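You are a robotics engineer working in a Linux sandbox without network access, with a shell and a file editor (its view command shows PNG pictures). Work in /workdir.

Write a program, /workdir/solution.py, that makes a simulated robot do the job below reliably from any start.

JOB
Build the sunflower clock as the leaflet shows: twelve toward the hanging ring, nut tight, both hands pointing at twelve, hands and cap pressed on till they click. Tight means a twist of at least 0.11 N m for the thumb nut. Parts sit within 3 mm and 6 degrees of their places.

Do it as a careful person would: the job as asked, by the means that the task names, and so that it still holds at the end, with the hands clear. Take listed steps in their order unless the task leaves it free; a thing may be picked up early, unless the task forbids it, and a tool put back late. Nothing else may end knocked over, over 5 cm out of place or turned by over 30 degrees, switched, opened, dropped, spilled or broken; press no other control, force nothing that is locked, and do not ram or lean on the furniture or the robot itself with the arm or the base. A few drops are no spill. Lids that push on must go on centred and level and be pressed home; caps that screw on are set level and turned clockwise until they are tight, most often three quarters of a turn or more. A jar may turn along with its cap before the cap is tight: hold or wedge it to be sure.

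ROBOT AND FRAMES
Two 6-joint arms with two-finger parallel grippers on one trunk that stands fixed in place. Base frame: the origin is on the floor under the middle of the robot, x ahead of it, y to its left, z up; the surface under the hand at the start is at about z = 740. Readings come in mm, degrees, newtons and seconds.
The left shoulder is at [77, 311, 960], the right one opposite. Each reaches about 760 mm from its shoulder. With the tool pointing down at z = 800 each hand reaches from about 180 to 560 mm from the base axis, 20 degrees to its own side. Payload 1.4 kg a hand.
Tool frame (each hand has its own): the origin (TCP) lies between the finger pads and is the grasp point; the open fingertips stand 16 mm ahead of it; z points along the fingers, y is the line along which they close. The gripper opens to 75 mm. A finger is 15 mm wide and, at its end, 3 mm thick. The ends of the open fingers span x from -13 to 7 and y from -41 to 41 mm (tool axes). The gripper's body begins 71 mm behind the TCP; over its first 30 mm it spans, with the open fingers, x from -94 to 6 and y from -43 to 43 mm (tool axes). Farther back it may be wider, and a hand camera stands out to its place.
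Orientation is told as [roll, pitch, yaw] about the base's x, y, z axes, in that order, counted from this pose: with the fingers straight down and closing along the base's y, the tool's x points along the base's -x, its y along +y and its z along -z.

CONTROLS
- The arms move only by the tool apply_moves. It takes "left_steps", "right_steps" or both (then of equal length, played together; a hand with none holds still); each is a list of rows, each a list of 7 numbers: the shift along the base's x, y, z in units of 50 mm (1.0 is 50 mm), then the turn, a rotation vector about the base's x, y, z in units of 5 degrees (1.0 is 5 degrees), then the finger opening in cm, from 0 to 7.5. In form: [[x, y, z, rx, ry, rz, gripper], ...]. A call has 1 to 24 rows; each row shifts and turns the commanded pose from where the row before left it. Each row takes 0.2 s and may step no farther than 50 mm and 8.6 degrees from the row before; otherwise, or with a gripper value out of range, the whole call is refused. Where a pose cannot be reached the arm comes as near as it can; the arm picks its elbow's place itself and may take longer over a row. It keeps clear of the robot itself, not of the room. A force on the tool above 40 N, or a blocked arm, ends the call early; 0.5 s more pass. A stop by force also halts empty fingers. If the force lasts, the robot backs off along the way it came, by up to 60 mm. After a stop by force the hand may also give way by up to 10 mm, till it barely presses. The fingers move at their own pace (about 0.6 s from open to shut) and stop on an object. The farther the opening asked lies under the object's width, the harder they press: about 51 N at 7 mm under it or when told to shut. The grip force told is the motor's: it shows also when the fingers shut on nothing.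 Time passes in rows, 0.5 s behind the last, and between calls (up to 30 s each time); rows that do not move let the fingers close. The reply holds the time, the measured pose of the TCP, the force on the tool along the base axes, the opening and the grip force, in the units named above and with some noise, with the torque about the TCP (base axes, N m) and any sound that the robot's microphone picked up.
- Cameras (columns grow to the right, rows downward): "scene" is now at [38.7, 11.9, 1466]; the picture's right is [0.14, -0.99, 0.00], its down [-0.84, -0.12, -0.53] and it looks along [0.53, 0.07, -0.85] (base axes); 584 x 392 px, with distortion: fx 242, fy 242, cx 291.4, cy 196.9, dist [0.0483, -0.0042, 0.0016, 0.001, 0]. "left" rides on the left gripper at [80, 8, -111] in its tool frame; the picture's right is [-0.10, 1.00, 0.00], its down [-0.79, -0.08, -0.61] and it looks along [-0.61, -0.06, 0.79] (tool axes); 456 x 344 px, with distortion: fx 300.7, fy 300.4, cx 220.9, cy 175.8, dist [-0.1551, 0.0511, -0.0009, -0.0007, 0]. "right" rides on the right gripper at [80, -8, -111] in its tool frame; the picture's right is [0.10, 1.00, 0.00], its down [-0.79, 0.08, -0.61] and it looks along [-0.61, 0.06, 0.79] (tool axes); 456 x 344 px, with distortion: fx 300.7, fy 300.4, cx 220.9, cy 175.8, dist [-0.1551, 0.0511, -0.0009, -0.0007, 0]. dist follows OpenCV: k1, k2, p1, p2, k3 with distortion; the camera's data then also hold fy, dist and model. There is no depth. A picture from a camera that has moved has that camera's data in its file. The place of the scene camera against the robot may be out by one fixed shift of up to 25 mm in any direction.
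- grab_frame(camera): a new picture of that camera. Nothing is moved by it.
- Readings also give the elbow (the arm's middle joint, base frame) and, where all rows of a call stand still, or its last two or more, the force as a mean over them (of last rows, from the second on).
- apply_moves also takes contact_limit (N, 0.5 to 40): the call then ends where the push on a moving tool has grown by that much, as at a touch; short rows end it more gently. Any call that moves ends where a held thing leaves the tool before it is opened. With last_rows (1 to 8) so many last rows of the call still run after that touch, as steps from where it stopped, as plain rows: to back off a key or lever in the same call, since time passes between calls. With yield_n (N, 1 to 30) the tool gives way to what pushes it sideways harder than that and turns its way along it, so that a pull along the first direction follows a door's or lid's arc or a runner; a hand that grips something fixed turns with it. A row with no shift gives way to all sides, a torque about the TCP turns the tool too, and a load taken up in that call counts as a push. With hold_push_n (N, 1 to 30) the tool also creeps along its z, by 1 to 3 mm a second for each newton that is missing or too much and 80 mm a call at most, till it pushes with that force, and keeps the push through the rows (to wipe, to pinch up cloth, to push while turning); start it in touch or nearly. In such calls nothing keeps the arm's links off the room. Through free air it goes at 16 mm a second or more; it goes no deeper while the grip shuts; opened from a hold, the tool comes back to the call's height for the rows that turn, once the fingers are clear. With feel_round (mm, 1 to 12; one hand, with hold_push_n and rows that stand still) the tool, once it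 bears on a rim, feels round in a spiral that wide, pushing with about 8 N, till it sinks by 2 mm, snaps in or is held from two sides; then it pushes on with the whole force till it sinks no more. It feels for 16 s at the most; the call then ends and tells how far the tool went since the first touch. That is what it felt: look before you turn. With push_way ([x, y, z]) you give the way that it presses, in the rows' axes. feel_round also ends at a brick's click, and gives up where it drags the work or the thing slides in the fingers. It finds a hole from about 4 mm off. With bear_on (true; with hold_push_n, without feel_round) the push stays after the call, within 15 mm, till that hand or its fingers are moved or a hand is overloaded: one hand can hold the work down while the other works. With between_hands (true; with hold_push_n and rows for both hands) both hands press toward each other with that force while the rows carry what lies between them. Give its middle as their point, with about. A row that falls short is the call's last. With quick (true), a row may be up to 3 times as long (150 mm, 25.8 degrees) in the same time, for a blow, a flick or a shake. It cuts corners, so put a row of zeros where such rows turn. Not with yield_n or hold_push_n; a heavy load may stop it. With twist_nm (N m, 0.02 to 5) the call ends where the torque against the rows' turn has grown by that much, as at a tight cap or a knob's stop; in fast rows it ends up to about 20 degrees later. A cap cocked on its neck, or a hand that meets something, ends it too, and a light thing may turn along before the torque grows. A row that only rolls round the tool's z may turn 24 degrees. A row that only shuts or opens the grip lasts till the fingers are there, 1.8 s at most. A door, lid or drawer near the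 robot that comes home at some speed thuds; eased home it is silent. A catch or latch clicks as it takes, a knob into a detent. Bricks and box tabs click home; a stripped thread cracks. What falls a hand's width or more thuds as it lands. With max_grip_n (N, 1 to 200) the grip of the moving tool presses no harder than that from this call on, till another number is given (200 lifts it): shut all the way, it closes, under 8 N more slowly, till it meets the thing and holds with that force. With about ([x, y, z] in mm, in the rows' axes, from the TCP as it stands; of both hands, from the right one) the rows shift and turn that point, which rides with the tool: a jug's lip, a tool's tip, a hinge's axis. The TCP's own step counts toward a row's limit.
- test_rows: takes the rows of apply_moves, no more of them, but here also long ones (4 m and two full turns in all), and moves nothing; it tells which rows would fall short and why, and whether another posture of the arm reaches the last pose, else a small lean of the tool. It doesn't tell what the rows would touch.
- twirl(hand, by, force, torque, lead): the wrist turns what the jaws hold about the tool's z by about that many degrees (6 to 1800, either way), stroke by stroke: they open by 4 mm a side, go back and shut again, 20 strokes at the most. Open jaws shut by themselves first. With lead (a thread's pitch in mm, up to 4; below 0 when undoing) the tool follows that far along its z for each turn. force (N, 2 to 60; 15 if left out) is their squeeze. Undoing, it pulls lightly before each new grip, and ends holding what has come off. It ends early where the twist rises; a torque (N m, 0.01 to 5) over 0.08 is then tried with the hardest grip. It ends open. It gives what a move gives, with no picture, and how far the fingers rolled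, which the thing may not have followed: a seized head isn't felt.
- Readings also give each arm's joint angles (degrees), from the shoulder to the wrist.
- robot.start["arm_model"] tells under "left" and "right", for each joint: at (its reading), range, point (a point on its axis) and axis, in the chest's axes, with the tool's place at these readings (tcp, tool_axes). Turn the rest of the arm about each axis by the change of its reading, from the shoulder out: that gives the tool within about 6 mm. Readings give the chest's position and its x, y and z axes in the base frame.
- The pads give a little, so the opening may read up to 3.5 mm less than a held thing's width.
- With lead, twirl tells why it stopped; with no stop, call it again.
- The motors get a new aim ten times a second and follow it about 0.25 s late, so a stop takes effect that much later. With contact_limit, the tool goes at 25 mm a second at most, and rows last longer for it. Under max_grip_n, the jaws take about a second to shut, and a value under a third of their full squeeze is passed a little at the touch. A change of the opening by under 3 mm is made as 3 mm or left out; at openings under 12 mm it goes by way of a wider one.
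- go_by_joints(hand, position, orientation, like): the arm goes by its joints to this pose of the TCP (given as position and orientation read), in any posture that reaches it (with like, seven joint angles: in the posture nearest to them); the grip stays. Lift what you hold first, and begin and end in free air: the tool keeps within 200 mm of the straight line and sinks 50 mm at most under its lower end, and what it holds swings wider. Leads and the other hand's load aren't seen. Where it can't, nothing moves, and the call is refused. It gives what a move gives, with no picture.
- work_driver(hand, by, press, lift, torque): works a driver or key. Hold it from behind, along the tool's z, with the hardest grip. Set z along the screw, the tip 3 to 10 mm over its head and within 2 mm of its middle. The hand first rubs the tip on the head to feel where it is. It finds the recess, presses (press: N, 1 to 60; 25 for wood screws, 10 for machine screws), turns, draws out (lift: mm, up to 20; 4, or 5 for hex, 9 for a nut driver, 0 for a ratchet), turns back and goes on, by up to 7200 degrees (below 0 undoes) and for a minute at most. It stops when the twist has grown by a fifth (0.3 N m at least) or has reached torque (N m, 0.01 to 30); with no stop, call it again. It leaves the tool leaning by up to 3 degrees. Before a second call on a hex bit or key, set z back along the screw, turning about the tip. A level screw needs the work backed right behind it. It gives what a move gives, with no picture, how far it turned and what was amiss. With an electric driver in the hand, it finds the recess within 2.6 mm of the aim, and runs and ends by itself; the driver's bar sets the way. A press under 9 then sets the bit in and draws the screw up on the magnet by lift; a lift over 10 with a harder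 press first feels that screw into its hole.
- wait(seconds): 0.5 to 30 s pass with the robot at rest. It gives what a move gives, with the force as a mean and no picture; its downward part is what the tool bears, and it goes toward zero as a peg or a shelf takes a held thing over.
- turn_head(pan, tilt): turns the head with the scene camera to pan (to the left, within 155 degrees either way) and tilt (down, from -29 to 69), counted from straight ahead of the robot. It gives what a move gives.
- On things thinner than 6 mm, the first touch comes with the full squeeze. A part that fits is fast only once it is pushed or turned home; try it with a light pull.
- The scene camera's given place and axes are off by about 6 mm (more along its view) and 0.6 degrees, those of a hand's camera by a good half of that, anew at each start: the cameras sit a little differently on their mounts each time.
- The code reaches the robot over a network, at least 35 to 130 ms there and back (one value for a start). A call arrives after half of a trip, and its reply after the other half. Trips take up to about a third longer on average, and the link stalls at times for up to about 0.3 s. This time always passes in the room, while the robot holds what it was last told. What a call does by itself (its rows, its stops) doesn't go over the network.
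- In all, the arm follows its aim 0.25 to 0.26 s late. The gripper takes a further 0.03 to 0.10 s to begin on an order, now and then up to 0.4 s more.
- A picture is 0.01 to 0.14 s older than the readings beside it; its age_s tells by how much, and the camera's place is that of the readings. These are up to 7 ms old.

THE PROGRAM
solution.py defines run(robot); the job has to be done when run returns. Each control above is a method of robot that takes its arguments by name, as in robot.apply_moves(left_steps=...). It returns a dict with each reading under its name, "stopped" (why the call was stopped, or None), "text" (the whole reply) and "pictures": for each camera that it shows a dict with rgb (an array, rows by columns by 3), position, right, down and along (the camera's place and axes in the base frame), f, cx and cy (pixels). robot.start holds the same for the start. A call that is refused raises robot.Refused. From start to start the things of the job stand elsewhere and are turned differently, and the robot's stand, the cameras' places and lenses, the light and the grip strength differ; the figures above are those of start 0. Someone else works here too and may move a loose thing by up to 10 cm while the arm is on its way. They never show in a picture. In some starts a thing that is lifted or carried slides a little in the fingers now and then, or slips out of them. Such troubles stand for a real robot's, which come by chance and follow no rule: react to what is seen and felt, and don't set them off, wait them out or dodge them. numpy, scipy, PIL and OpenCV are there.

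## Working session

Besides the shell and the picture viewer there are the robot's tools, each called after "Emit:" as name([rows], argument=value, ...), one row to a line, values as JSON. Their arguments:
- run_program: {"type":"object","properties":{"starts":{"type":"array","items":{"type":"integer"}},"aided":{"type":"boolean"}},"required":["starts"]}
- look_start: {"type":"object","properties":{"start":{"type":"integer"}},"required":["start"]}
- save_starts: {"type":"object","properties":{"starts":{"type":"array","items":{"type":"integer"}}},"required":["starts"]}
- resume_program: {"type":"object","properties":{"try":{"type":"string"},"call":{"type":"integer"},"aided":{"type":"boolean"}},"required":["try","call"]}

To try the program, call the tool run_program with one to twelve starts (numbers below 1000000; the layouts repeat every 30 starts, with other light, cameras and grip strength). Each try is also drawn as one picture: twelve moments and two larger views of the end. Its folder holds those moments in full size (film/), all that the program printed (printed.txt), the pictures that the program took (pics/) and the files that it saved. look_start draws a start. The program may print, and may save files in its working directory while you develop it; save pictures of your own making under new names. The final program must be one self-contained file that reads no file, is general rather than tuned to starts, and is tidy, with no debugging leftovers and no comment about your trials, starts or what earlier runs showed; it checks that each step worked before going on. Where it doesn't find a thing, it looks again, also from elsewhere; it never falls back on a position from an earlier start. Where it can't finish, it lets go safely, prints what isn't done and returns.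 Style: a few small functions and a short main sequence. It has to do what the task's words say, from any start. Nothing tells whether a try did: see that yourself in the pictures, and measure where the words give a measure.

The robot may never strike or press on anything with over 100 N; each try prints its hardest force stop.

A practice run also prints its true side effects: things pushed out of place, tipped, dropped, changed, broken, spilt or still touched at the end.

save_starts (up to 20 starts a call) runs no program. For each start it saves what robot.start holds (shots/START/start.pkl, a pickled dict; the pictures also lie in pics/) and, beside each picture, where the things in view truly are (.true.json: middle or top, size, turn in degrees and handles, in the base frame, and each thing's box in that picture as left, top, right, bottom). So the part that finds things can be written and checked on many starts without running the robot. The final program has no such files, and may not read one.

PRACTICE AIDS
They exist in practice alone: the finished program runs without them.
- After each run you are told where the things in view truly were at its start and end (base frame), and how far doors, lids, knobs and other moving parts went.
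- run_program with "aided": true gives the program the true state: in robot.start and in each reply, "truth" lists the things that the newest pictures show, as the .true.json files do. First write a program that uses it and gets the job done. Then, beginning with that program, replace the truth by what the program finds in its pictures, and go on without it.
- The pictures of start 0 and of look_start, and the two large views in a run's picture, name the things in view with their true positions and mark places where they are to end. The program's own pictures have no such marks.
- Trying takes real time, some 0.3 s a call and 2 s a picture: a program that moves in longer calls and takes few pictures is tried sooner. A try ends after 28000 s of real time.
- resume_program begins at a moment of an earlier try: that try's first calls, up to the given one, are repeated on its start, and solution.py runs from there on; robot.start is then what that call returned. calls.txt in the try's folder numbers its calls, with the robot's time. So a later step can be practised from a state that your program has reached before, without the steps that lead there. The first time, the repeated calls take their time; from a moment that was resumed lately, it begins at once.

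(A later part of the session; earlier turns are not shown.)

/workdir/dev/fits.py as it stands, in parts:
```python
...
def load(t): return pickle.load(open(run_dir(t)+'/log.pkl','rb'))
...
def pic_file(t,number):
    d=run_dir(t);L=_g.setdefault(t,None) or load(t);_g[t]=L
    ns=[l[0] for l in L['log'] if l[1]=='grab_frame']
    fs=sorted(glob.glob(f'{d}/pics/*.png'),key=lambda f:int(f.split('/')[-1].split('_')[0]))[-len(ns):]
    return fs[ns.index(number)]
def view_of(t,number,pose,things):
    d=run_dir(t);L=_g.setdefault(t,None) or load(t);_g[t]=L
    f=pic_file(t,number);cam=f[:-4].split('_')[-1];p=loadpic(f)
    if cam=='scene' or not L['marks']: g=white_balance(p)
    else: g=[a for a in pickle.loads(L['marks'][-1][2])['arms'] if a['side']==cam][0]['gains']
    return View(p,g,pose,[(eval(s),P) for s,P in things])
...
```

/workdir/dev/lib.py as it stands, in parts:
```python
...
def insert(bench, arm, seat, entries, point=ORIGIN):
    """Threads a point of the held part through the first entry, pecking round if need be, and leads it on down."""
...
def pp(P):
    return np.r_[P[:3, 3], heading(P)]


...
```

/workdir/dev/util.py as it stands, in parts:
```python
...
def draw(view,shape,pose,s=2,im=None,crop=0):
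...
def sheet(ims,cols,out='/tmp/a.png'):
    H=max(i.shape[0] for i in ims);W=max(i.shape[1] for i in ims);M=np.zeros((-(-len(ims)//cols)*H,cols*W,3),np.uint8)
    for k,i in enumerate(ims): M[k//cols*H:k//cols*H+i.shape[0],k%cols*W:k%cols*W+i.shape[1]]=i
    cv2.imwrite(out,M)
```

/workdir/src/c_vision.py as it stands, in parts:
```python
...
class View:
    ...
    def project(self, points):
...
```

Emit:
run_program(starts=[1426,1559,2034,2049,2025,2005,2041,2003,2010,2047,2096,2017], aided=false)

```text
start 1426: the program ran to its end; ended at 1504 s after 1203 calls; force stops 0; side effects: none; picture: runs/061_start1426/film.png
truly, at the start (base frame, mm): clock back middle [567.0, 5.0, 794.0], turned -90.0 degrees; wooden petal middle [236.0, 131.0, 745.0], turned -46.0 degrees; wooden petal middle [483.0, 257.0, 754.0], turned 73.0 degrees; wooden petal middle [585.0, 229.0, 754.0], turned 90.0 degrees; wooden petal middle [660.0, 229.0, 754.0], turned 90.0 degrees; wooden petal middle [361.0, -192.0, 750.0], turned -57.0 degrees; wooden petal middle [517.0, -423.0, 752.0], turned -160.0 degrees; wooden petal middle [580.0, 414.0, 754.0], turned 176.0 degrees; wooden petal middle [731.0, 286.0, 752.0], turned 94.0 degrees; seed face middle [567.0, -235.0, 758.0], turned 5.0 degrees; thumb nut middle [487.0, 417.0, 753.0], turned 44.0 degrees; hour hand middle [461.0, -330.0, 753.0], turned -90.0 degrees; minute hand middle [581.0, -355.0, 753.0], turned -90.0 degrees; end cap middle [331.0, 241.0, 746.0], turned -20.0 degrees; sunflower clock parts board middle [555.0, 5.0, 744.0], turned -90.0 degrees
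truly, at the end (base frame, mm): clock back middle [451.0, 49.0, 794.0], turned -89.0 degrees; wooden petal middle [517.0, 18.0, 778.0], turned -21.0 degrees; wooden petal middle [516.0, 82.0, 778.0], turned 23.0 degrees; wooden petal middle [470.0, 127.0, 778.0], turned 68.0 degrees; wooden petal middle [360.0, 79.0, 778.0], turned 159.0 degrees; wooden petal middle [472.0, -28.0, 778.0], turned -66.0 degrees; wooden petal middle [408.0, -30.0, 778.0], turned -111.0 degrees; wooden petal middle [404.0, 127.0, 778.0], turned 114.0 degrees; wooden petal middle [361.0, 15.0, 778.0], turned -157.0 degrees; seed face middle [438.0, 49.0, 792.0], turned -90.0 degrees; thumb nut middle [439.0, 48.0, 805.0], turned -42.0 degrees; hour hand middle [454.0, 49.0, 817.0], turned -89.0 degrees; minute hand middle [464.0, 49.0, 828.0], turned -89.0 degrees; end cap middle [439.0, 48.0, 839.0], turned -35.0 degrees; sponge middle [485.0, -655.0, 896.0]; coffee bean beaker middle [340.0, -750.0, 920.0], turned 90.0 degrees
Missed: the hour hand is not where it was.
The clock is built.
calls 1203 sim 1503.7 real 2115 cpu 83

start 1559: the program ran to its end; ended at 1388 s after 1139 calls; force stops 0; side effects: none; picture: runs/061_start1559/film.png
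truly, at the start (base frame, mm): clock back middle [538.0, 82.0, 794.0], turned 1.0 degrees; wooden petal middle [236.0, 319.0, 745.0], turned 27.0 degrees; wooden petal middle [457.0, 519.0, 754.0], turned -47.0 degrees; wooden petal middle [560.0, 333.0, 754.0], turned -26.0 degrees; wooden petal middle [660.0, 329.0, 754.0], turned 90.0 degrees; wooden petal middle [278.0, -7.0, 745.0], turned -67.0 degrees; wooden petal middle [451.0, -118.0, 754.0], turned 164.0 degrees; wooden petal middle [616.0, 487.0, 754.0], turned -78.0 degrees; wooden petal middle [728.0, 498.0, 754.0], turned 158.0 degrees; seed face middle [603.0, -140.0, 758.0], turned 89.0 degrees; thumb nut middle [477.0, 410.0, 753.0], turned -11.0 degrees; hour hand middle [461.0, -230.0, 753.0], turned -90.0 degrees; minute hand middle [581.0, -255.0, 753.0], turned -90.0 degrees; end cap middle [420.0, 419.0, 755.0], turned -15.0 degrees; sponge middle [485.0, -555.0, 896.0]; sunflower clock parts board middle [555.0, 105.0, 744.0], turned -90.0 degrees
truly, at the end (base frame, mm): clock back middle [439.0, 64.0, 794.0], turned 0.0 degrees; wooden petal middle [516.0, 20.0, 778.0], turned -22.0 degrees; wooden petal middle [516.0, 85.0, 778.0], turned 24.0 degrees; wooden petal middle [471.0, 129.0, 778.0], turned 68.0 degrees; wooden petal middle [361.0, 84.0, 778.0], turned 158.0 degrees; wooden petal middle [407.0, -26.0, 778.0], turned -113.0 degrees; wooden petal middle [471.0, -26.0, 778.0], turned -67.0 degrees; wooden petal middle [406.0, 130.0, 778.0], turned 112.0 degrees; wooden petal middle [360.0, 19.0, 778.0], turned -158.0 degrees; seed face middle [438.0, 52.0, 792.0], turned 0.0 degrees; thumb nut middle [439.0, 51.0, 805.0], turned -78.0 degrees; hour hand middle [439.0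, 67.0, 817.0], turned 0.0 degrees; minute hand middle [439.0, 77.0, 828.0], turned 0.0 degrees; end cap middle [439.0, 51.0, 839.0], turned -53.0 degrees; coffee bean beaker middle [340.0, -650.0, 920.0], turned 90.0 degrees; sponge middle [485.0, -555.0, 896.0]
The clock is built.
calls 1139 sim 1387.9 real 2078 cpu 81

start 2034: the program ran to its end; ended at 1654 s after 1297 calls; force stops 0; side effects: none; picture: runs/061_start2034/film.png
truly, at the start (base frame, mm): clock back middle [567.0, 105.0, 794.0], turned -90.0 degrees; wooden petal middle [392.0, 481.0, 754.0], turned 40.0 degrees; wooden petal middle [427.0, 308.0, 754.0], turned 146.0 degrees; wooden petal middle [585.0, 329.0, 754.0], turned 90.0 degrees; wooden petal middle [710.0, 360.0, 754.0], turned 179.0 degrees; wooden petal middle [374.0, -93.0, 752.0], turned -13.0 degrees; wooden petal middle [402.0, -314.0, 754.0], turned 99.0 degrees; wooden petal middle [585.0, 454.0, 754.0], turned 90.0 degrees; wooden petal middle [678.0, 437.0, 754.0], turned -15.0 degrees; seed face middle [630.0, -135.0, 758.0], turned -90.0 degrees; thumb nut middle [518.0, 512.0, 753.0], turned -177.0 degrees; hour hand middle [461.0, -230.0, 753.0], turned -90.0 degrees; minute hand middle [581.0, -255.0, 753.0], turned -90.0 degrees; end cap middle [476.0, 489.0, 755.0], turned 123.0 degrees; sunflower clock parts board middle [555.0, 105.0, 744.0], turned -90.0 degrees
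truly, at the end (base frame, mm): clock back middle [457.0, 49.0, 794.0], turned -89.0 degrees; wooden petal middle [521.0, 83.0, 778.0], turned 24.0 degrees; wooden petal middle [522.0, 19.0, 778.0], turned -21.0 degrees; wooden petal middle [410.0, 127.0, 778.0], turned 114.0 degrees; wooden petal middle [367.0, 80.0, 778.0], turned 158.0 degrees; wooden petal middle [477.0, -28.0, 778.0], turned -67.0 degrees; wooden petal middle [413.0, -30.0, 778.0], turned -112.0 degrees; wooden petal middle [474.0, 128.0, 778.0], turned 70.0 degrees; wooden petal middle [367.0, 14.0, 778.0], turned -155.0 degrees; seed face middle [444.0, 50.0, 792.0], turned -89.0 degrees; thumb nut middle [444.0, 49.0, 805.0], turned 90.0 degrees; hour hand middle [460.0, 49.0, 817.0], turned -89.0 degrees; minute hand middle [470.0, 49.0, 828.0], turned -89.0 degrees; end cap middle [444.0, 49.0, 839.0], turned 69.0 degrees; coffee bean beaker middle [340.0, -650.0, 920.0], turned 90.0 degrees; sponge middle [485.0, -555.0, 896.0]
Missed: the petal is not where it was.
Missed: the petal is not where it was.
Missed: the petal is not where it was.
Missed: the petal is not where it was.
Missed: the petal is not where it was.
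Missed: the petal is not where it was.
The clock is built.
calls 1297 sim 1653.9 real 2258 cpu 110

start 2049: the program ran to its end; ended at 1467 s after 1164 calls; force stops 0; side effects: none; picture: runs/061_start2049/film.png
truly, at the start (base frame, mm): clock back middle [567.0, 105.0, 794.0], turned -90.0 degrees; wooden petal middle [420.0, 345.0, 754.0], turned 95.0 degrees; wooden petal middle [510.0, 329.0, 754.0], turned 90.0 degrees; wooden petal middle [585.0, 329.0, 754.0], turned 90.0 degrees; wooden petal middle [660.0, 329.0, 754.0], turned 90.0 degrees; wooden petal middle [353.0, 23.0, 750.0], turned 132.0 degrees; wooden petal middle [449.0, -129.0, 754.0], turned -130.0 degrees; wooden petal middle [579.0, 533.0, 753.0], turned -61.0 degrees; wooden petal middle [694.0, 476.0, 754.0], turned 153.0 degrees; seed face middle [630.0, -135.0, 758.0], turned -90.0 degrees; thumb nut middle [495.0, 459.0, 753.0], turned 72.0 degrees; hour hand middle [461.0, -230.0, 753.0], turned -90.0 degrees; minute hand middle [581.0, -255.0, 753.0], turned -90.0 degrees; end cap middle [318.0, 311.0, 746.0], turned 141.0 degrees; coffee bean beaker middle [340.0, -650.0, 920.0], turned 90.0 degrees; sponge middle [485.0, -555.0, 896.0]
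truly, at the end (base frame, mm): clock back middle [459.0, 47.0, 794.0], turned -88.0 degrees; wooden petal middle [526.0, 18.0, 778.0], turned -20.0 degrees; wooden petal middle [524.0, 83.0, 778.0], turned 25.0 degrees; wooden petal middle [476.0, 126.0, 778.0], turned 70.0 degrees; wooden petal middle [367.0, 76.0, 778.0], turned 160.0 degrees; wooden petal middle [482.0, -30.0, 778.0], turned -65.0 degrees; wooden petal middle [418.0, -33.0, 778.0], turned -110.0 degrees; wooden petal middle [412.0, 124.0, 778.0], turned 114.0 degrees; wooden petal middle [371.0, 11.0, 778.0], turned -155.0 degrees; seed face middle [447.0, 47.0, 792.0], turned -88.0 degrees; thumb nut middle [447.0, 47.0, 805.0], turned -22.0 degrees; hour hand middle [463.0, 47.0, 817.0], turned -88.0 degrees; minute hand middle [473.0, 48.0, 828.0], turned -87.0 degrees; end cap middle [447.0, 47.0, 839.0], turned 115.0 degrees; coffee bean beaker middle [340.0, -650.0, 920.0], turned 90.0 degrees; sponge middle [485.0, -555.0, 896.0]
The clock is built.
calls 1164 sim 1466.8 real 2080 cpu 81

start 2025: the program ran to its end; ended at 1751 s after 1370 calls; force stops 0; side effects: none; picture: runs/061_start2025/film.png
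truly, at the start (base frame, mm): clock back middle [567.0, 105.0, 794.0], turned -90.0 degrees; wooden petal middle [436.0, 302.0, 754.0], turned 110.0 degrees; wooden petal middle [510.0, 329.0, 754.0], turned 90.0 degrees; wooden petal middle [585.0, 329.0, 754.0], turned 90.0 degrees; wooden petal middle [660.0, 329.0, 754.0], turned 90.0 degrees; wooden petal middle [340.0, -38.0, 750.0], turned -7.0 degrees; wooden petal middle [474.0, -316.0, 754.0], turned 109.0 degrees; wooden petal middle [525.0, 526.0, 754.0], turned -140.0 degrees; wooden petal middle [684.0, 473.0, 754.0], turned 75.0 degrees; seed face middle [598.0, -136.0, 758.0], turned 39.0 degrees; thumb nut middle [505.0, 435.0, 753.0], turned -90.0 degrees; hour hand middle [461.0, -230.0, 753.0], turned -90.0 degrees; minute hand middle [581.0, -255.0, 753.0], turned -90.0 degrees; end cap middle [343.0, 379.0, 746.0], turned -142.0 degrees; sponge middle [485.0, -555.0, 896.0]
truly, at the end (base frame, mm): clock back middle [457.0, 51.0, 794.0], turned -89.0 degrees; wooden petal middle [522.0, 19.0, 778.0], turned -22.0 degrees; wooden petal middle [521.0, 86.0, 778.0], turned 26.0 degrees; wooden petal middle [410.0, 128.0, 778.0], turned 115.0 degrees; wooden petal middle [367.0, 80.0, 778.0], turned 159.0 degrees; wooden petal middle [477.0, -27.0, 778.0], turned -68.0 degrees; wooden petal middle [413.0, -28.0, 778.0], turned -112.0 degrees; wooden petal middle [474.0, 129.0, 778.0], turned 71.0 degrees; wooden petal middle [368.0, 16.0, 778.0], turned -155.0 degrees; seed face middle [444.0, 51.0, 792.0], turned -90.0 degrees; thumb nut middle [445.0, 50.0, 805.0], turned -156.0 degrees; hour hand middle [460.0, 51.0, 817.0], turned -89.0 degrees; minute hand middle [470.0, 51.0, 828.0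], turned -88.0 degrees; end cap middle [445.0, 50.0, 839.0], turned 168.0 degrees; coffee bean beaker middle [340.0, -650.0, 920.0], turned 90.0 degrees; sponge middle [485.0, -555.0, 896.0]
Missed: the petal does not sit right.
Missed: the face is not where it was.
Missed: the face is not where it was.
The clock is built.
calls 1370 sim 1750.8 real 2313 cpu 101

start 2005: the program ran to its end; ended at 1358 s after 1118 calls; force stops 0; side effects: none; picture: runs/061_start2005/film.png
truly, at the start (base frame, mm): clock back middle [567.0, 105.0, 794.0], turned -90.0 degrees; wooden petal middle [230.0, 171.0, 745.0], turned 102.0 degrees; wooden petal middle [458.0, 364.0, 754.0], turned 6.0 degrees; wooden petal middle [585.0, 329.0, 754.0], turned 90.0 degrees; wooden petal middle [711.0, 393.0, 754.0], turned -98.0 degrees; wooden petal middle [370.0, -136.0, 752.0], turned -147.0 degrees; wooden petal middle [432.0, -315.0, 754.0], turned 107.0 degrees; wooden petal middle [552.0, 511.0, 754.0], turned -161.0 degrees; wooden petal middle [671.0, 517.0, 754.0], turned -78.0 degrees; seed face middle [630.0, -135.0, 758.0], turned -90.0 degrees; thumb nut middle [505.0, 435.0, 753.0], turned -90.0 degrees; hour hand middle [461.0, -230.0, 753.0], turned -90.0 degrees; end cap middle [461.0, 313.0, 755.0], turned -147.0 degrees; sunflower clock parts board middle [555.0, 105.0, 744.0], turned -90.0 degrees
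truly, at the end (base frame, mm): clock back middle [457.0, 44.0, 794.0], turned -88.0 degrees; wooden petal middle [525.0, 15.0, 778.0], turned -20.0 degrees; wooden petal middle [522.0, 80.0, 778.0], turned 25.0 degrees; wooden petal middle [475.0, 123.0, 778.0], turned 69.0 degrees; wooden petal middle [369.0, 8.0, 778.0], turned -154.0 degrees; wooden petal middle [480.0, -32.0, 778.0], turned -65.0 degrees; wooden petal middle [416.0, -36.0, 778.0], turned -109.0 degrees; wooden petal middle [410.0, 121.0, 778.0], turned 114.0 degrees; wooden petal middle [366.0, 73.0, 778.0], turned 160.0 degrees; seed face middle [445.0, 44.0, 792.0], turned -88.0 degrees; thumb nut middle [445.0, 44.0, 805.0], turned -164.0 degrees; hour hand middle [461.0, 44.0, 817.0], turned -88.0 degrees; minute hand middle [471.0, 45.0, 828.0], turned -87.0 degrees; end cap middle [445.0, 44.0, 839.0], turned -171.0 degrees; coffee bean beaker middle [340.0, -650.0, 920.0], turned 90.0 degrees; sponge middle [485.0, -555.0, 896.0]
The clock is built.
calls 1118 sim 1357.6 real 2006 cpu 88

start 2041: the program ran to its end; ended at 1471 s after 1170 calls; force stops 0; side effects: none; picture: runs/061_start2041/film.png
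truly, at the start (base frame, mm): clock back middle [567.0, 105.0, 794.0], turned -90.0 degrees; wooden petal middle [346.0, 299.0, 750.0], turned -13.0 degrees; wooden petal middle [477.0, 394.0, 754.0], turned 88.0 degrees; wooden petal middle [585.0, 329.0, 754.0], turned 90.0 degrees; wooden petal middle [660.0, 329.0, 754.0], turned 90.0 degrees; wooden petal middle [285.0, 14.0, 745.0], turned 73.0 degrees; wooden petal middle [510.0, -119.0, 754.0], turned -90.0 degrees; wooden petal middle [585.0, 454.0, 754.0], turned 90.0 degrees; wooden petal middle [679.0, 492.0, 754.0], turned 7.0 degrees; seed face middle [630.0, -135.0, 758.0], turned -90.0 degrees; thumb nut middle [512.0, 515.0, 753.0], turned 32.0 degrees; hour hand middle [461.0, -230.0, 753.0], turned -90.0 degrees; minute hand middle [581.0, -255.0, 753.0], turned -90.0 degrees; end cap middle [370.0, 435.0, 747.0], turned -92.0 degrees; sunflower clock parts board middle [555.0, 105.0, 744.0], turned -90.0 degrees
truly, at the end (base frame, mm): clock back middle [457.0, 51.0, 794.0], turned -87.0 degrees; wooden petal middle [526.0, 23.0, 778.0], turned -18.0 degrees; wooden petal middle [520.0, 88.0, 778.0], turned 26.0 degrees; wooden petal middle [473.0, 131.0, 778.0], turned 71.0 degrees; wooden petal middle [366.0, 79.0, 778.0], turned 160.0 degrees; wooden petal middle [480.0, -24.0, 778.0], turned -64.0 degrees; wooden petal middle [416.0, -28.0, 778.0], turned -110.0 degrees; wooden petal middle [409.0, 128.0, 778.0], turned 114.0 degrees; wooden petal middle [368.0, 16.0, 778.0], turned -157.0 degrees; seed face middle [444.0, 51.0, 792.0], turned -87.0 degrees; thumb nut middle [445.0, 51.0, 805.0], turned -54.0 degrees; hour hand middle [460.0, 52.0, 817.0], turned -87.0 degrees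; minute hand middle [470.0, 52.0, 828.0], turned -87.0 degrees; end cap middle [445.0, 51.0, 839.0], turned 176.0 degrees; coffee bean beaker middle [340.0, -650.0, 920.0], turned 90.0 degrees; sponge middle [485.0, -555.0, 896.0]
The clock is built.
calls 1170 sim 1471.4 real 2037 cpu 78

start 2003: the program ran to its end; ended at 1385 s after 1090 calls; force stops 0; side effects: none; picture: runs/061_start2003/film.png
truly, at the start (base frame, mm): clock back middle [533.0, 101.0, 794.0], turned -179.0 degrees; wooden petal middle [418.0, 407.0, 754.0], turned 22.0 degrees; wooden petal middle [299.0, 296.0, 745.0], turned -63.0 degrees; wooden petal middle [585.0, 329.0, 754.0], turned 90.0 degrees; wooden petal middle [698.0, 374.0, 754.0], turned -10.0 degrees; wooden petal middle [423.0, -85.0, 754.0], turned -1.0 degrees; wooden petal middle [510.0, -119.0, 754.0], turned -90.0 degrees; wooden petal middle [585.0, 454.0, 754.0], turned 90.0 degrees; wooden petal middle [710.0, 516.0, 754.0], turned 89.0 degrees; seed face middle [630.0, -135.0, 758.0], turned -90.0 degrees; thumb nut middle [487.0, 520.0, 753.0], turned 148.0 degrees; hour hand middle [461.0, -230.0, 753.0], turned -90.0 degrees; minute hand middle [581.0, -255.0, 753.0], turned -90.0 degrees; end cap middle [446.0, 467.0, 755.0], turned -78.0 degrees; coffee bean beaker middle [340.0, -650.0, 920.0], turned 90.0 degrees; sponge middle [485.0, -555.0, 896.0]
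truly, at the end (base frame, mm): clock back middle [446.0, 34.0, 794.0], turned -180.0 degrees; wooden petal middle [523.0, 81.0, 778.0], turned 25.0 degrees; wooden petal middle [523.0, 15.0, 778.0], turned -22.0 degrees; wooden petal middle [477.0, 125.0, 778.0], turned 69.0 degrees; wooden petal middle [368.0, 77.0, 778.0], turned 158.0 degrees; wooden petal middle [478.0, -31.0, 778.0], turned -68.0 degrees; wooden petal middle [414.0, -33.0, 778.0], turned -112.0 degrees; wooden petal middle [413.0, 125.0, 778.0], turned 113.0 degrees; wooden petal middle [368.0, 13.0, 778.0], turned -157.0 degrees; seed face middle [446.0, 47.0, 792.0], turned -180.0 degrees; thumb nut middle [446.0, 46.0, 805.0], turned 49.0 degrees; hour hand middle [446.0, 31.0, 817.0], turned -180.0 degrees; minute hand middle [447.0, 21.0, 828.0], turned -179.0 degrees; end cap middle [446.0, 46.0, 839.0], turned -133.0 degrees; coffee bean beaker middle [340.0, -650.0, 920.0], turned 90.0 degrees; sponge middle [485.0, -555.0, 896.0]
The clock is built.
calls 1090 sim 1385.4 real 2031 cpu 78

start 2010: the program ran to its end; ended at 2054 s after 1482 calls; force stops 0; side effects: none; picture: runs/061_start2010/film.png
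truly, at the start (base frame, mm): clock back middle [546.0, 107.0, 794.0], turned -90.0 degrees; wooden petal middle [350.0, 313.0, 751.0], turned 137.0 degrees; wooden petal middle [330.0, 401.0, 750.0], turned 1.0 degrees; wooden petal middle [565.0, 330.0, 754.0], turned 90.0 degrees; wooden petal middle [640.0, 330.0, 754.0], turned 90.0 degrees; wooden petal middle [447.0, -310.0, 754.0], turned -60.0 degrees; wooden petal middle [409.0, -93.0, 754.0], turned 107.0 degrees; wooden petal middle [561.0, 504.0, 754.0], turned -82.0 degrees; wooden petal middle [688.0, 460.0, 754.0], turned -3.0 degrees; seed face middle [608.0, -134.0, 758.0], turned -90.0 degrees; thumb nut middle [485.0, 437.0, 753.0], turned -90.0 degrees; hour hand middle [438.0, -228.0, 753.0], turned -90.0 degrees; minute hand middle [558.0, -254.0, 753.0], turned -90.0 degrees; end cap middle [434.0, 357.0, 755.0], turned 126.0 degrees; sunflower clock parts board middle [534.0, 107.0, 744.0], turned -90.0 degrees; sponge middle [485.0, -555.0, 896.0]
truly, at the end (base frame, mm): clock back middle [431.0, 44.0, 794.0], turned -88.0 degrees; wooden petal middle [495.0, 79.0, 778.0], turned 25.0 degrees; wooden petal middle [496.0, 14.0, 778.0], turned -20.0 degrees; wooden petal middle [448.0, 124.0, 778.0], turned 69.0 degrees; wooden petal middle [339.0, 73.0, 778.0], turned 160.0 degrees; wooden petal middle [455.0, -34.0, 778.0], turned -64.0 degrees; wooden petal middle [389.0, -36.0, 778.0], turned -111.0 degrees; wooden petal middle [383.0, 121.0, 778.0], turned 115.0 degrees; wooden petal middle [341.0, 8.0, 778.0], turned -155.0 degrees; seed face middle [418.0, 44.0, 792.0], turned -87.0 degrees; thumb nut middle [474.0, 441.0, 763.0], turned -125.0 degrees; hour hand middle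 [438.0, -228.0, 753.0], turned -90.0 degrees; minute hand middle [558.0, -254.0, 753.0], turned -90.0 degrees; coffee bean beaker middle [340.0, -650.0, 920.0], turned 90.0 degrees; sponge middle [485.0, -555.0, 896.0]
Missed: the right arm was stopped (stopped in row 7 (right hand): the held thing left the tool; the commanded pose is now the measured one).
Missed: the left arm was stopped (stopped in row 9 (left hand): the held thing left the tool; the commanded pose is now the measured one).
Missed: the thumb nut was not found.
Missed: the thumb nut was not found.
Missed: the thumb nut was not found.
Missed: the thumb nut was not found.
Missed: the thumb nut was not found.
Missed: the thumb nut was not found.
Missed: the thumb nut was not found.
Not done: gave up after 8 tries. On the clock: ['petal', 'petal', 'petal', 'petal', 'petal', 'petal', 'petal', 'petal', 'face'].
calls 1482 sim 2053.8 real 1931 cpu 106

start 2047: the program ran to its end; ended at 1445 s after 1106 calls; force stops 0; side effects: none; picture: runs/061_start2047/film.png
truly, at the start (base frame, mm): clock back middle [567.0, 105.0, 794.0], turned -90.0 degrees; wooden petal middle [368.0, 286.0, 750.0], turned 102.0 degrees; wooden petal middle [372.0, 478.0, 752.0], turned -173.0 degrees; wooden petal middle [585.0, 329.0, 754.0], turned 90.0 degrees; wooden petal middle [668.0, 342.0, 754.0], turned 64.0 degrees; wooden petal middle [356.0, 1.0, 751.0], turned -167.0 degrees; wooden petal middle [510.0, -119.0, 754.0], turned -90.0 degrees; wooden petal middle [538.0, 486.0, 754.0], turned 179.0 degrees; wooden petal middle [705.0, 488.0, 754.0], turned -114.0 degrees; seed face middle [630.0, -135.0, 758.0], turned -90.0 degrees; thumb nut middle [505.0, 435.0, 753.0], turned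 -90.0 degrees; hour hand middle [461.0, -230.0, 753.0], turned -90.0 degrees; minute hand middle [581.0, -255.0, 753.0], turned -90.0 degrees; end cap middle [297.0, 337.0, 746.0], turned 97.0 degrees; coffee bean beaker middle [340.0, -650.0, 920.0], turned 90.0 degrees; sponge middle [485.0, -555.0, 896.0]
truly, at the end (base frame, mm): clock back middle [454.0, 47.0, 794.0], turned -89.0 degrees; wooden petal middle [522.0, 14.0, 778.0], turned -22.0 degrees; wooden petal middle [519.0, 79.0, 778.0], turned 23.0 degrees; wooden petal middle [409.0, 124.0, 778.0], turned 113.0 degrees; wooden petal middle [364.0, 77.0, 778.0], turned 159.0 degrees; wooden petal middle [476.0, -30.0, 778.0], turned -65.0 degrees; wooden petal middle [411.0, -32.0, 778.0], turned -112.0 degrees; wooden petal middle [473.0, 125.0, 778.0], turned 68.0 degrees; wooden petal middle [364.0, 12.0, 778.0], turned -157.0 degrees; seed face middle [441.0, 47.0, 792.0], turned -89.0 degrees; thumb nut middle [442.0, 46.0, 805.0], turned -159.0 degrees; hour hand middle [457.0, 46.0, 817.0], turned -90.0 degrees; minute hand middle [467.0, 47.0, 828.0], turned -89.0 degrees; end cap middle [442.0, 46.0, 839.0], turned 22.0 degrees; coffee bean beaker middle [340.0, -650.0, 920.0], turned 90.0 degrees; sponge middle [485.0, -555.0, 896.0]
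The clock is built.
calls 1106 sim 1445.1 real 2024 cpu 74

start 2096: the program ran to its end; ended at 1359 s after 1162 calls; force stops 0; side effects: none; picture: runs/061_start2096/film.png
truly, at the start (base frame, mm): clock back middle [547.0, 111.0, 794.0], turned -91.0 degrees; wooden petal middle [304.0, 291.0, 745.0], turned 68.0 degrees; wooden petal middle [422.0, 531.0, 754.0], turned -73.0 degrees; wooden petal middle [567.0, 335.0, 754.0], turned 89.0 degrees; wooden petal middle [642.0, 334.0, 754.0], turned 89.0 degrees; wooden petal middle [328.0, -122.0, 750.0], turned -144.0 degrees; wooden petal middle [457.0, -120.0, 754.0], turned 142.0 degrees; wooden petal middle [537.0, 514.0, 754.0], turned 12.0 degrees; wooden petal middle [701.0, 481.0, 754.0], turned -51.0 degrees; seed face middle [608.0, -129.0, 758.0], turned -91.0 degrees; thumb nut middle [483.0, 426.0, 753.0], turned 60.0 degrees; hour hand middle [437.0, -223.0, 753.0], turned -91.0 degrees; minute hand middle [557.0, -249.0, 753.0], turned -91.0 degrees; end cap middle [440.0, 410.0, 755.0], turned -28.0 degrees; coffee bean beaker middle [340.0, -650.0, 920.0], turned 90.0 degrees; sponge middle [485.0, -555.0, 896.0]
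truly, at the end (base frame, mm): clock back middle [433.0, 48.0, 794.0], turned -88.0 degrees; wooden petal middle [499.0, 18.0, 778.0], turned -20.0 degrees; wooden petal middle [497.0, 83.0, 778.0], turned 25.0 degrees; wooden petal middle [450.0, 127.0, 778.0], turned 70.0 degrees; wooden petal middle [341.0, 78.0, 778.0], turned 158.0 degrees; wooden petal middle [453.0, -30.0, 778.0], turned -68.0 degrees; wooden petal middle [389.0, -33.0, 778.0], turned -112.0 degrees; wooden petal middle [386.0, 126.0, 778.0], turned 113.0 degrees; wooden petal middle [343.0, 13.0, 778.0], turned -156.0 degrees; seed face middle [420.0, 47.0, 792.0], turned -87.0 degrees; thumb nut middle [420.0, 47.0, 805.0], turned -22.0 degrees; hour hand middle [436.0, 48.0, 817.0], turned -88.0 degrees; minute hand middle [446.0, 48.0, 828.0], turned -88.0 degrees; end cap middle [420.0, 47.0, 839.0], turned -72.0 degrees; coffee bean beaker middle [340.0, -650.0, 920.0], turned 90.0 degrees; sponge middle [485.0, -555.0, 896.0]
Missed: the petal is not where it was.
The clock is built.
calls 1162 sim 1359.4 real 2030 cpu 80

start 2017: the program ran to its end; ended at 1329 s after 1111 calls; force stops 0; side effects: none; picture: runs/061_start2017/film.png
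truly, at the start (base frame, mm): clock back middle [567.0, 105.0, 794.0], turned -90.0 degrees; wooden petal middle [368.0, 286.0, 750.0], turned 102.0 degrees; wooden petal middle [372.0, 478.0, 752.0], turned -173.0 degrees; wooden petal middle [585.0, 329.0, 754.0], turned 90.0 degrees; wooden petal middle [667.0, 342.0, 754.0], turned 64.0 degrees; wooden petal middle [356.0, 1.0, 751.0], turned -167.0 degrees; wooden petal middle [510.0, -119.0, 754.0], turned -90.0 degrees; wooden petal middle [538.0, 486.0, 754.0], turned 179.0 degrees; wooden petal middle [705.0, 488.0, 754.0], turned -114.0 degrees; seed face middle [630.0, -135.0, 758.0], turned -90.0 degrees; thumb nut middle [505.0, 435.0, 753.0], turned -90.0 degrees; hour hand middle [461.0, -230.0, 753.0], turned -90.0 degrees; minute hand middle [581.0, -255.0, 753.0], turned -90.0 degrees; end cap middle [297.0, 337.0, 746.0], turned 97.0 degrees; coffee bean beaker middle [340.0, -650.0, 920.0], turned 90.0 degrees; sponge middle [485.0, -555.0, 896.0]
truly, at the end (base frame, mm): clock back middle [452.0, 45.0, 794.0], turned -90.0 degrees; wooden petal middle [518.0, 14.0, 778.0], turned -21.0 degrees; wooden petal middle [519.0, 78.0, 778.0], turned 23.0 degrees; wooden petal middle [408.0, 122.0, 778.0], turned 113.0 degrees; wooden petal middle [361.0, 77.0, 778.0], turned 158.0 degrees; wooden petal middle [473.0, -32.0, 778.0], turned -67.0 degrees; wooden petal middle [409.0, -33.0, 778.0], turned -113.0 degrees; wooden petal middle [473.0, 123.0, 778.0], turned 68.0 degrees; wooden petal middle [362.0, 11.0, 778.0], turned -156.0 degrees; seed face middle [440.0, 45.0, 792.0], turned -89.0 degrees; thumb nut middle [440.0, 45.0, 805.0], turned -164.0 degrees; hour hand middle [456.0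, 45.0, 817.0], turned -90.0 degrees; minute hand middle [466.0, 45.0, 828.0], turned -89.0 degrees; end cap middle [440.0, 45.0, 839.0], turned 24.0 degrees; coffee bean beaker middle [340.0, -650.0, 920.0], turned 90.0 degrees; sponge middle [485.0, -555.0, 896.0]
The clock is built.
calls 1111 sim 1329.3 real 1901 cpu 82
```

```bash
cd /workdir; grep -n "MISSED" runs/061_start2010/say.txt | head -3 | cut -c1-150; grep -A32 "set_nut" runs/061_start2010/say.txt | head -36 | cut -c1-190; ls runs/061_start2010/pics/*.png | sed 's/.*\///;s/.png//' | sort -n | tail -95 | head -24 | tr '\n' ' '
```

```text
467:[629 761s]   MISSED in set_face the right arm was stopped (stopped in row 7 (right hand): the held thing left the tool; the commanded pose is now 
533:[707 864s]   MISSED in approach the left arm was stopped (stopped in row 9 (left hand): the held thing left the tool; the commanded pose is now th
568:[816 1031s]   MISSED in set_nut the thumb nut was not found
[691 840s] set_nut 
[691 840s] fetch  thumb nut[487.2 444.2 750.    0.1] [419.3  44.1 803.6   2.8]
[696 851s]   located thumb nut[484.9 439.8 746.9   0.6] tilt 0.04 
[696 851s]   -> set L tool[484.1 439.6 763.7  15.6] lean 10 to[419.3  44.1 803.6 -42.2]
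[696 851s] lift  thumb nut[484.9 439.8 746.9  15.6] L [ 484.1  439.6  763.7 -164.4]
[698 853s]   sight thumb nut[485.9 438.7 746.4  15.6] 0.94
[699 854s]      edge [ -2.17  -4.24 -19.92] 0.0 z -21.62 sh 0.94 lag [-0.1  1.3 -0.1 -0.7 -1.   0.5] F [-1.6 -0.3  1.6]
[700 855s]      edge [ 2.62 -1.17  0.  ] 0.0 z -21.97 sh 0.94 lag [-0.   1.2  0.  -1.  -1.1  0.4] F [-3.9 -2.5  1.5]
[701 856s]      edge [1.43 0.04 0.  ] 0.0 z -22.09 sh 0.94 lag [ 0.   1.2  0.  -1.2 -1.1  0.4] F [-4.1 -1.4  2.7]
[702 857s]      edge [ 0  0 -5] 0.0 z -22.82 sh 0.94 lag [ 0.   1.8 -0.  -1.2 -1.1  0.4] F [-4.  -0.8  4.2]
[703 858s]      edge [ 0  0 -5] 0.0 z -23.12 sh 0.94 lag [-0.   2.4  0.  -1.5 -1.1  0.4] F [-3.  -0.7  6.9]
[704 860s]   picked at [1.1 1.7 3.2] w 25.9 F [-4.7 -1.2  5.1]
[705 860s]   hold [ 4.6  0.1 16.6] d [-1.4  1.8 -0.4 -0.   0.2  0.1] share 0.92 at [484.  440.2 748.4  15.7] tilt 0.36 
[706 861s] approach  L [  0.   0.  28. -45.]
[707 864s]    >> apply_moves heard: thud | stopped in row 9 (left hand): the held thing left the tool; the commanded pose is now the measured one
[707 864s]   MISSED in approach the left arm was stopped (stopped in row 9 (left hand): the held thing left the tool; the commanded pose is now the measured one)
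[707 864s] free_hand  L
[709 866s] free_hand  R
[714 873s]   clock [420.2  45.7 774.    2.6] d [ 0.9  1.6 -1.6  0.5  0.4 -0.2] tilt 0.31 share 0.69 
[714 873s] gather 
[718 879s] survey missing ['thumb nut'] tray [533.2 108.8 749.    0.1] clock [420.2  45.7 774.    2.6] hour hand[ 428.1 -228.9  749.4    7. ] minute hand[ 539.  -253.7  749.2    0.9] cap[432
[721 884s] survey missing ['thumb nut'] tray [533.2 108.8 749.    0.1] clock [420.2  45.7 774.    2.6] hour hand[ 428.1 -228.9  749.4    7. ] minute hand[ 539.  -253.7  749.2    0.9] cap[432
[724 888s] survey missing ['thumb nut'] tray [533.2 108.8 749.    0.1] clock [420.2  45.7 774.    2.6] hour hand[ 428.1 -228.9  749.4    7. ] minute hand[ 539.  -253.7  749.2    0.9] cap[432
[727 892s] survey missing ['thumb nut'] tray [533.2 108.8 749.    0.1] clock [420.2  45.7 774.    2.6] hour hand[ 428.1 -228.9  749.4    7. ] minute hand[ 539.  -253.7  749.2    0.9] cap[432
[732 900s] survey missing ['thumb nut'] tray [533.2 108.8 749.    0.1] clock [420.2  45.7 774.    2.6] hour hand[ 428.1 -228.9  749.4    7. ] minute hand[ 539.  -253.7  749.2    0.9] cap[432
[735 903s] survey missing ['thumb nut'] tray [533.2 108.8 749.    0.1] clock [420.2  45.7 774.    2.6] hour hand[ 428.1 -228.9  749.4    7. ] minute hand[ 539.  -253.7  749.2    0.9] cap[432
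[738 907s] survey missing ['thumb nut'] tray [533.2 108.8 749.    0.1] clock [420.2  45.7 774.    2.6] hour hand[ 428.1 -228.9  749.4    7. ] minute hand[ 539.  -253.7  749.2    0.9] cap[432
[743 915s] survey missing ['thumb nut'] tray [533.2 108.8 749.    0.1] clock [420.2  45.7 774.    2.6] hour hand[ 428.1 -228.9  749.4    7. ] minute hand[ 539.  -253.7  749.2    0.9] cap[432
[748 925s] survey missing ['thumb nut'] tray [533.2 108.8 749.    0.1] clock [420.2  45.7 774.    2.6] hour hand[ 428.1 -228.9  749.4    7. ] minute hand[ 539.  -253.7  749.2    0.9] cap[432
[748 925s] set_nut 
[748 925s] gather 
[752 932s] survey missing ['thumb nut'] tray [533.2 108.8 749.    0.1] clock [420.2  45.7 774.    2.6] hour hand[ 428.1 -228.9  749.4    7. ] minute hand[ 539.  -253.7  749.2    0.9] cap[432
[755 937s] survey missing ['thumb nut'] tray [533.2 108.8 749.    0.1] clock [420.2  45.7 774.    2.6] hour hand[ 428.1 -228.9  749.4    7. ] minute hand[ 539.  -253.7  749.2    0.9] cap[432
[758 941s] survey missing ['thumb nut'] tray [533.2 108.8 749.    0.1] clock [420.2  45.7 774.    2.6] hour hand[ 428.1 -228.9  749.4    7. ] minute hand[ 539.  -253.7  749.2    0.9] cap[432
[761 945s] survey missing ['thumb nut'] tray [533.2 108.8 749.    0.1] clock [420.2  45.7 774.    2.6] hour hand[ 428.1 -228.9  749.4    7. ] minute hand[ 539.  -253.7  749.2    0.9] cap[432
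[766 953s] survey missing ['thumb nut'] tray [533.2 108.8 749.    0.1] clock [420.2  45.7 774.    2.6] hour hand[ 428.1 -228.9  749.4    7. ] minute hand[ 539.  -253.7  749.2    0.9] cap[432
1162_left 1167_right 1171_scene 1174_left 1177_left 1180_left 1185_right 1188_right 1191_right 1196_left 1201_right 1210_left 1214_scene 1217_left 1220_left 1223_left 1228_right 1231_right 1234_right 1239_left 1244_right 1248_scene 1251_left 1254_left 
```

```bash
cd /workdir; cat > /tmp/n.py <<'E'
import sys;sys.path.insert(0,'/workdir/dev')
from fits import *
t='061_start2010';ims=[]
for n in (718,721,724,727,743):
    try: f=pic_file(t,n)
    except ValueError: continue
    F=[x for x in load(t)['fits'] if x['n']==n and x['shape']=='NUT_SHAPE'] or [x for x in load(t)['fits'] if x['n']==n]
    v=view_of(t,*F[-1]['views'][0]);u=np.int32(v.project(np.array([474,441,763.])));print(n,f,u,[(pp(x['pose']),round(x['share'],2)) for x in F if x['shape']=='NUT_SHAPE'])
    im=cv2.copyMakeBorder(np.uint8(v.rgb[...,::-1]*255),45,45,45,45,0);u=np.clip(u,0,np.array(v.rgb.shape[1::-1]));im=cv2.resize(im[u[1]:u[1]+90,u[0]:u[0]+90],(300,300),interpolation=cv2.INTER_CUBIC)
    ims.append(im if 'scene' in f else im[::-1,::-1])
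sheet(ims,5)
E
python3 /tmp/n.py; for s in 2034 2025 1426 2096; do grep -h -B2 "MISSED" runs/061_start$s/say.txt | cut -c1-140; done
```

```text
718 /workdir/runs/061_start2010/pics/770_scene.png [185 186] [(array([486.3, 445.1, 748.9,   0. ]), 0.55), (array([353.3, 146.8, 763.2,   0.2]), 0.48), (array([308.2, 112.1, 762.5,  -0.1]), 0.2)]
721 /workdir/runs/061_start2010/pics/773_left.png [ 711 -113] [(array([347.5, 208.5, 743.9,  -0. ]), 0.09), (array([297.1,  63.9, 764.2,   0. ]), 0.11), (array([164.5,  27. , 739.5,  -0. ]), 0.11)]
724 /workdir/runs/061_start2010/pics/776_left.png [377 124] [(array([474.8, 451.9, 748.2,   0.1]), 0.25), (array([480.1, 432.4, 749.4,   0.1]), 0.2), (array([314. , 103.9, 764.3,   0.1]), 0.25)]
727 /workdir/runs/061_start2010/pics/779_left.png [193 163] [(array([478.7, 440.8, 749.3,  -0.3]), 0.31), (array([412.3, 541.3, 745.4,  -0. ]), 0.09), (array([468.8, 451.8, 747.9,  -0.2]), 0.22)]
743 /workdir/runs/061_start2010/pics/795_left.png [ 875 -269] [(array([506.2,  52.9, 781.4,  -0.2]), 0.28), (array([416.3, 125. , 781.2,   0. ]), 0.16), (array([364.6, 101.4, 783.5,   0. ]), 0.15)]
[120 163s] centre_clock 
[120 163s] fetch  petal[ 404.2 -310.   744.6   98.5] [ 416.2  -29.6  774.7 -110.2]
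[123 168s]   MISSED in locate the petal is not where it was
--
[389 460s]    poke tip [559.2 356.5 749.6] aimed [537.9 360.  734. ] F [ 7.3 -1.6  0.2]
[390 462s]    poke tip [558.6 360.2 780. ] aimed [559.2 356.5 779.6] F [-1.6 -0.6 -3.5]
[393 466s]   MISSED in locate the petal is not where it was
--
[451 531s] centre_clock 
[451 531s] fetch  petal[587.7 461.2 749.5  90.2] [414.8 124.8 774.7 114.5]
[456 542s]   MISSED in locate the petal is not where it was
--
[544 651s]   -> set L tool[546.7 391.9 765.7 -85.2] lean 10 to[370.1  78.7 773.7 159.4]
[544 651s] lift  petal[547.4 383.1 748.9  94.8] L [546.7 391.9 765.7  94.8]
[546 653s]   MISSED in sight the petal is not where it was
--
[553 664s] centre_clock 
[553 664s] fetch  petal[547.4 383.1 748.9  94.8] [369.8  77.8 773.4 159.4]
[556 670s]   MISSED in locate the petal is not where it was
--
[683 842s] survey missing [] tray [560.9 110.9 749.   -0. ] clock [448.3  47.3 774.2   1.8] face[ 630.8 -129.5  750.8    0.1] hour hand[ 444
[683 842s] fetch  petal[553.2 386.6 748.1  92.2] [ 370.8   12.3  774.3 -155.7]
[687 850s]   MISSED in locate the petal is not where it was
[608 715s]   clock [444.4  45.4 775.7   1.6] d [ 1.   0.3  3.1 -0.  -0.3 -0. ] tilt 0.53 share 0.88 
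[608 715s]   seated False petal [ 1.4  1.1  2.4  0.6 -1.5 -1. ] share 0.71 
[608 715s]   MISSED in mount the petal does not sit right
--
[697 816s]   hold [ 7.8 -0.1 21.6] d [-1.1  0.2 -0.8  0.1 -0.1 -0.2] share 0.97 at [ 599.8 -135.6  746.7  129.8] tilt 0.39 
[698 818s] set_down R [ 295.  -131.4  740.  -150. ]
[711 850s]   MISSED in locate the face is not where it was
--
[765 940s]   located clock back[444.3  51.6 772.9   1.9] tilt 0.07 
[765 940s] fetch  face[ 291.5 -131.7  740.7 -151.3] [444.3  51.6 782.9   1.9]
[771 956s]   MISSED in locate the face is not where it was
[1003 1263s]   -> set R tool[ 440.6 -331.   763.5   -0.5] lean 16 to[437.9  47.6 812.9   0.3]
[1003 1263s] lift  hour hand[ 443.1 -331.   746.5   -0.5] R [ 440.6 -331.   763.5  179.5]
[1005 1265s]   MISSED in sight the hour hand is not where it was
[43 63s]   -> move R tool[ 449.7 -115.   764.   -38.2] lean 10 to[ 475.  -167.7  749.  -150. ]
[43 63s] lift  petal[ 456.6 -120.4  747.2  141.8] R [ 449.7 -115.   764.   141.8]
[45 65s]   MISSED in sight the petal is not where it was
```

View /tmp/a.png

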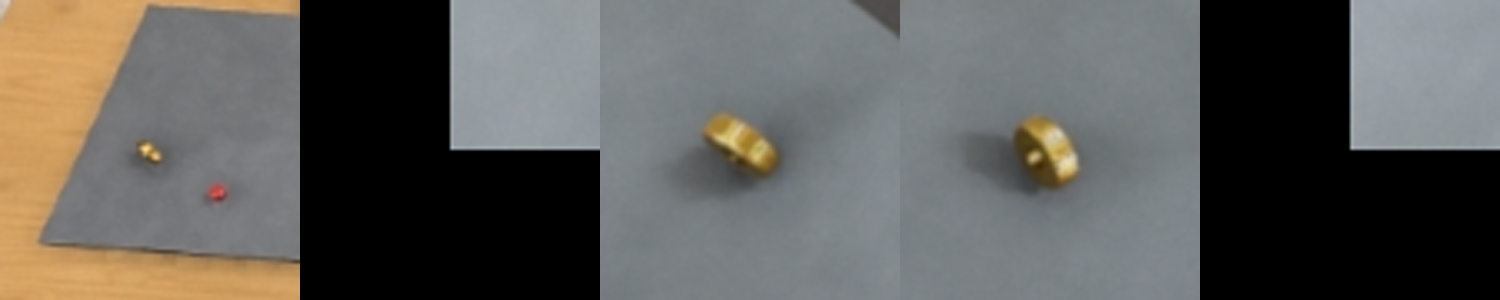

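```bash
cd /workdir; cat > /tmp/m.py <<'E'
import sys;sys.path.insert(0,'/workdir/dev')
from fits import *
ims=[]
for s,n in [(2034,123),(2034,393),(2034,456),(2034,546),(2034,687),(2025,711),(2025,771),(1426,1005)]:
    t=f'061_start{s}';F=[x for x in load(t)['fits'] if x['n']==n];f=max(F,key=lambda f:f['share'])
    v=view_of(t,*f['views'][0]);im=draw(v,eval(f['shape']),f['pose'],.85)[::-1,::-1].copy();cv2.putText(im,f"{s} {n} {f['share']:.2f}",(4,16),0,.55,(255,0,255),2);ims.append(im)
sheet(ims,4)
E
python3 /tmp/m.py
```

```text
(no output)
```

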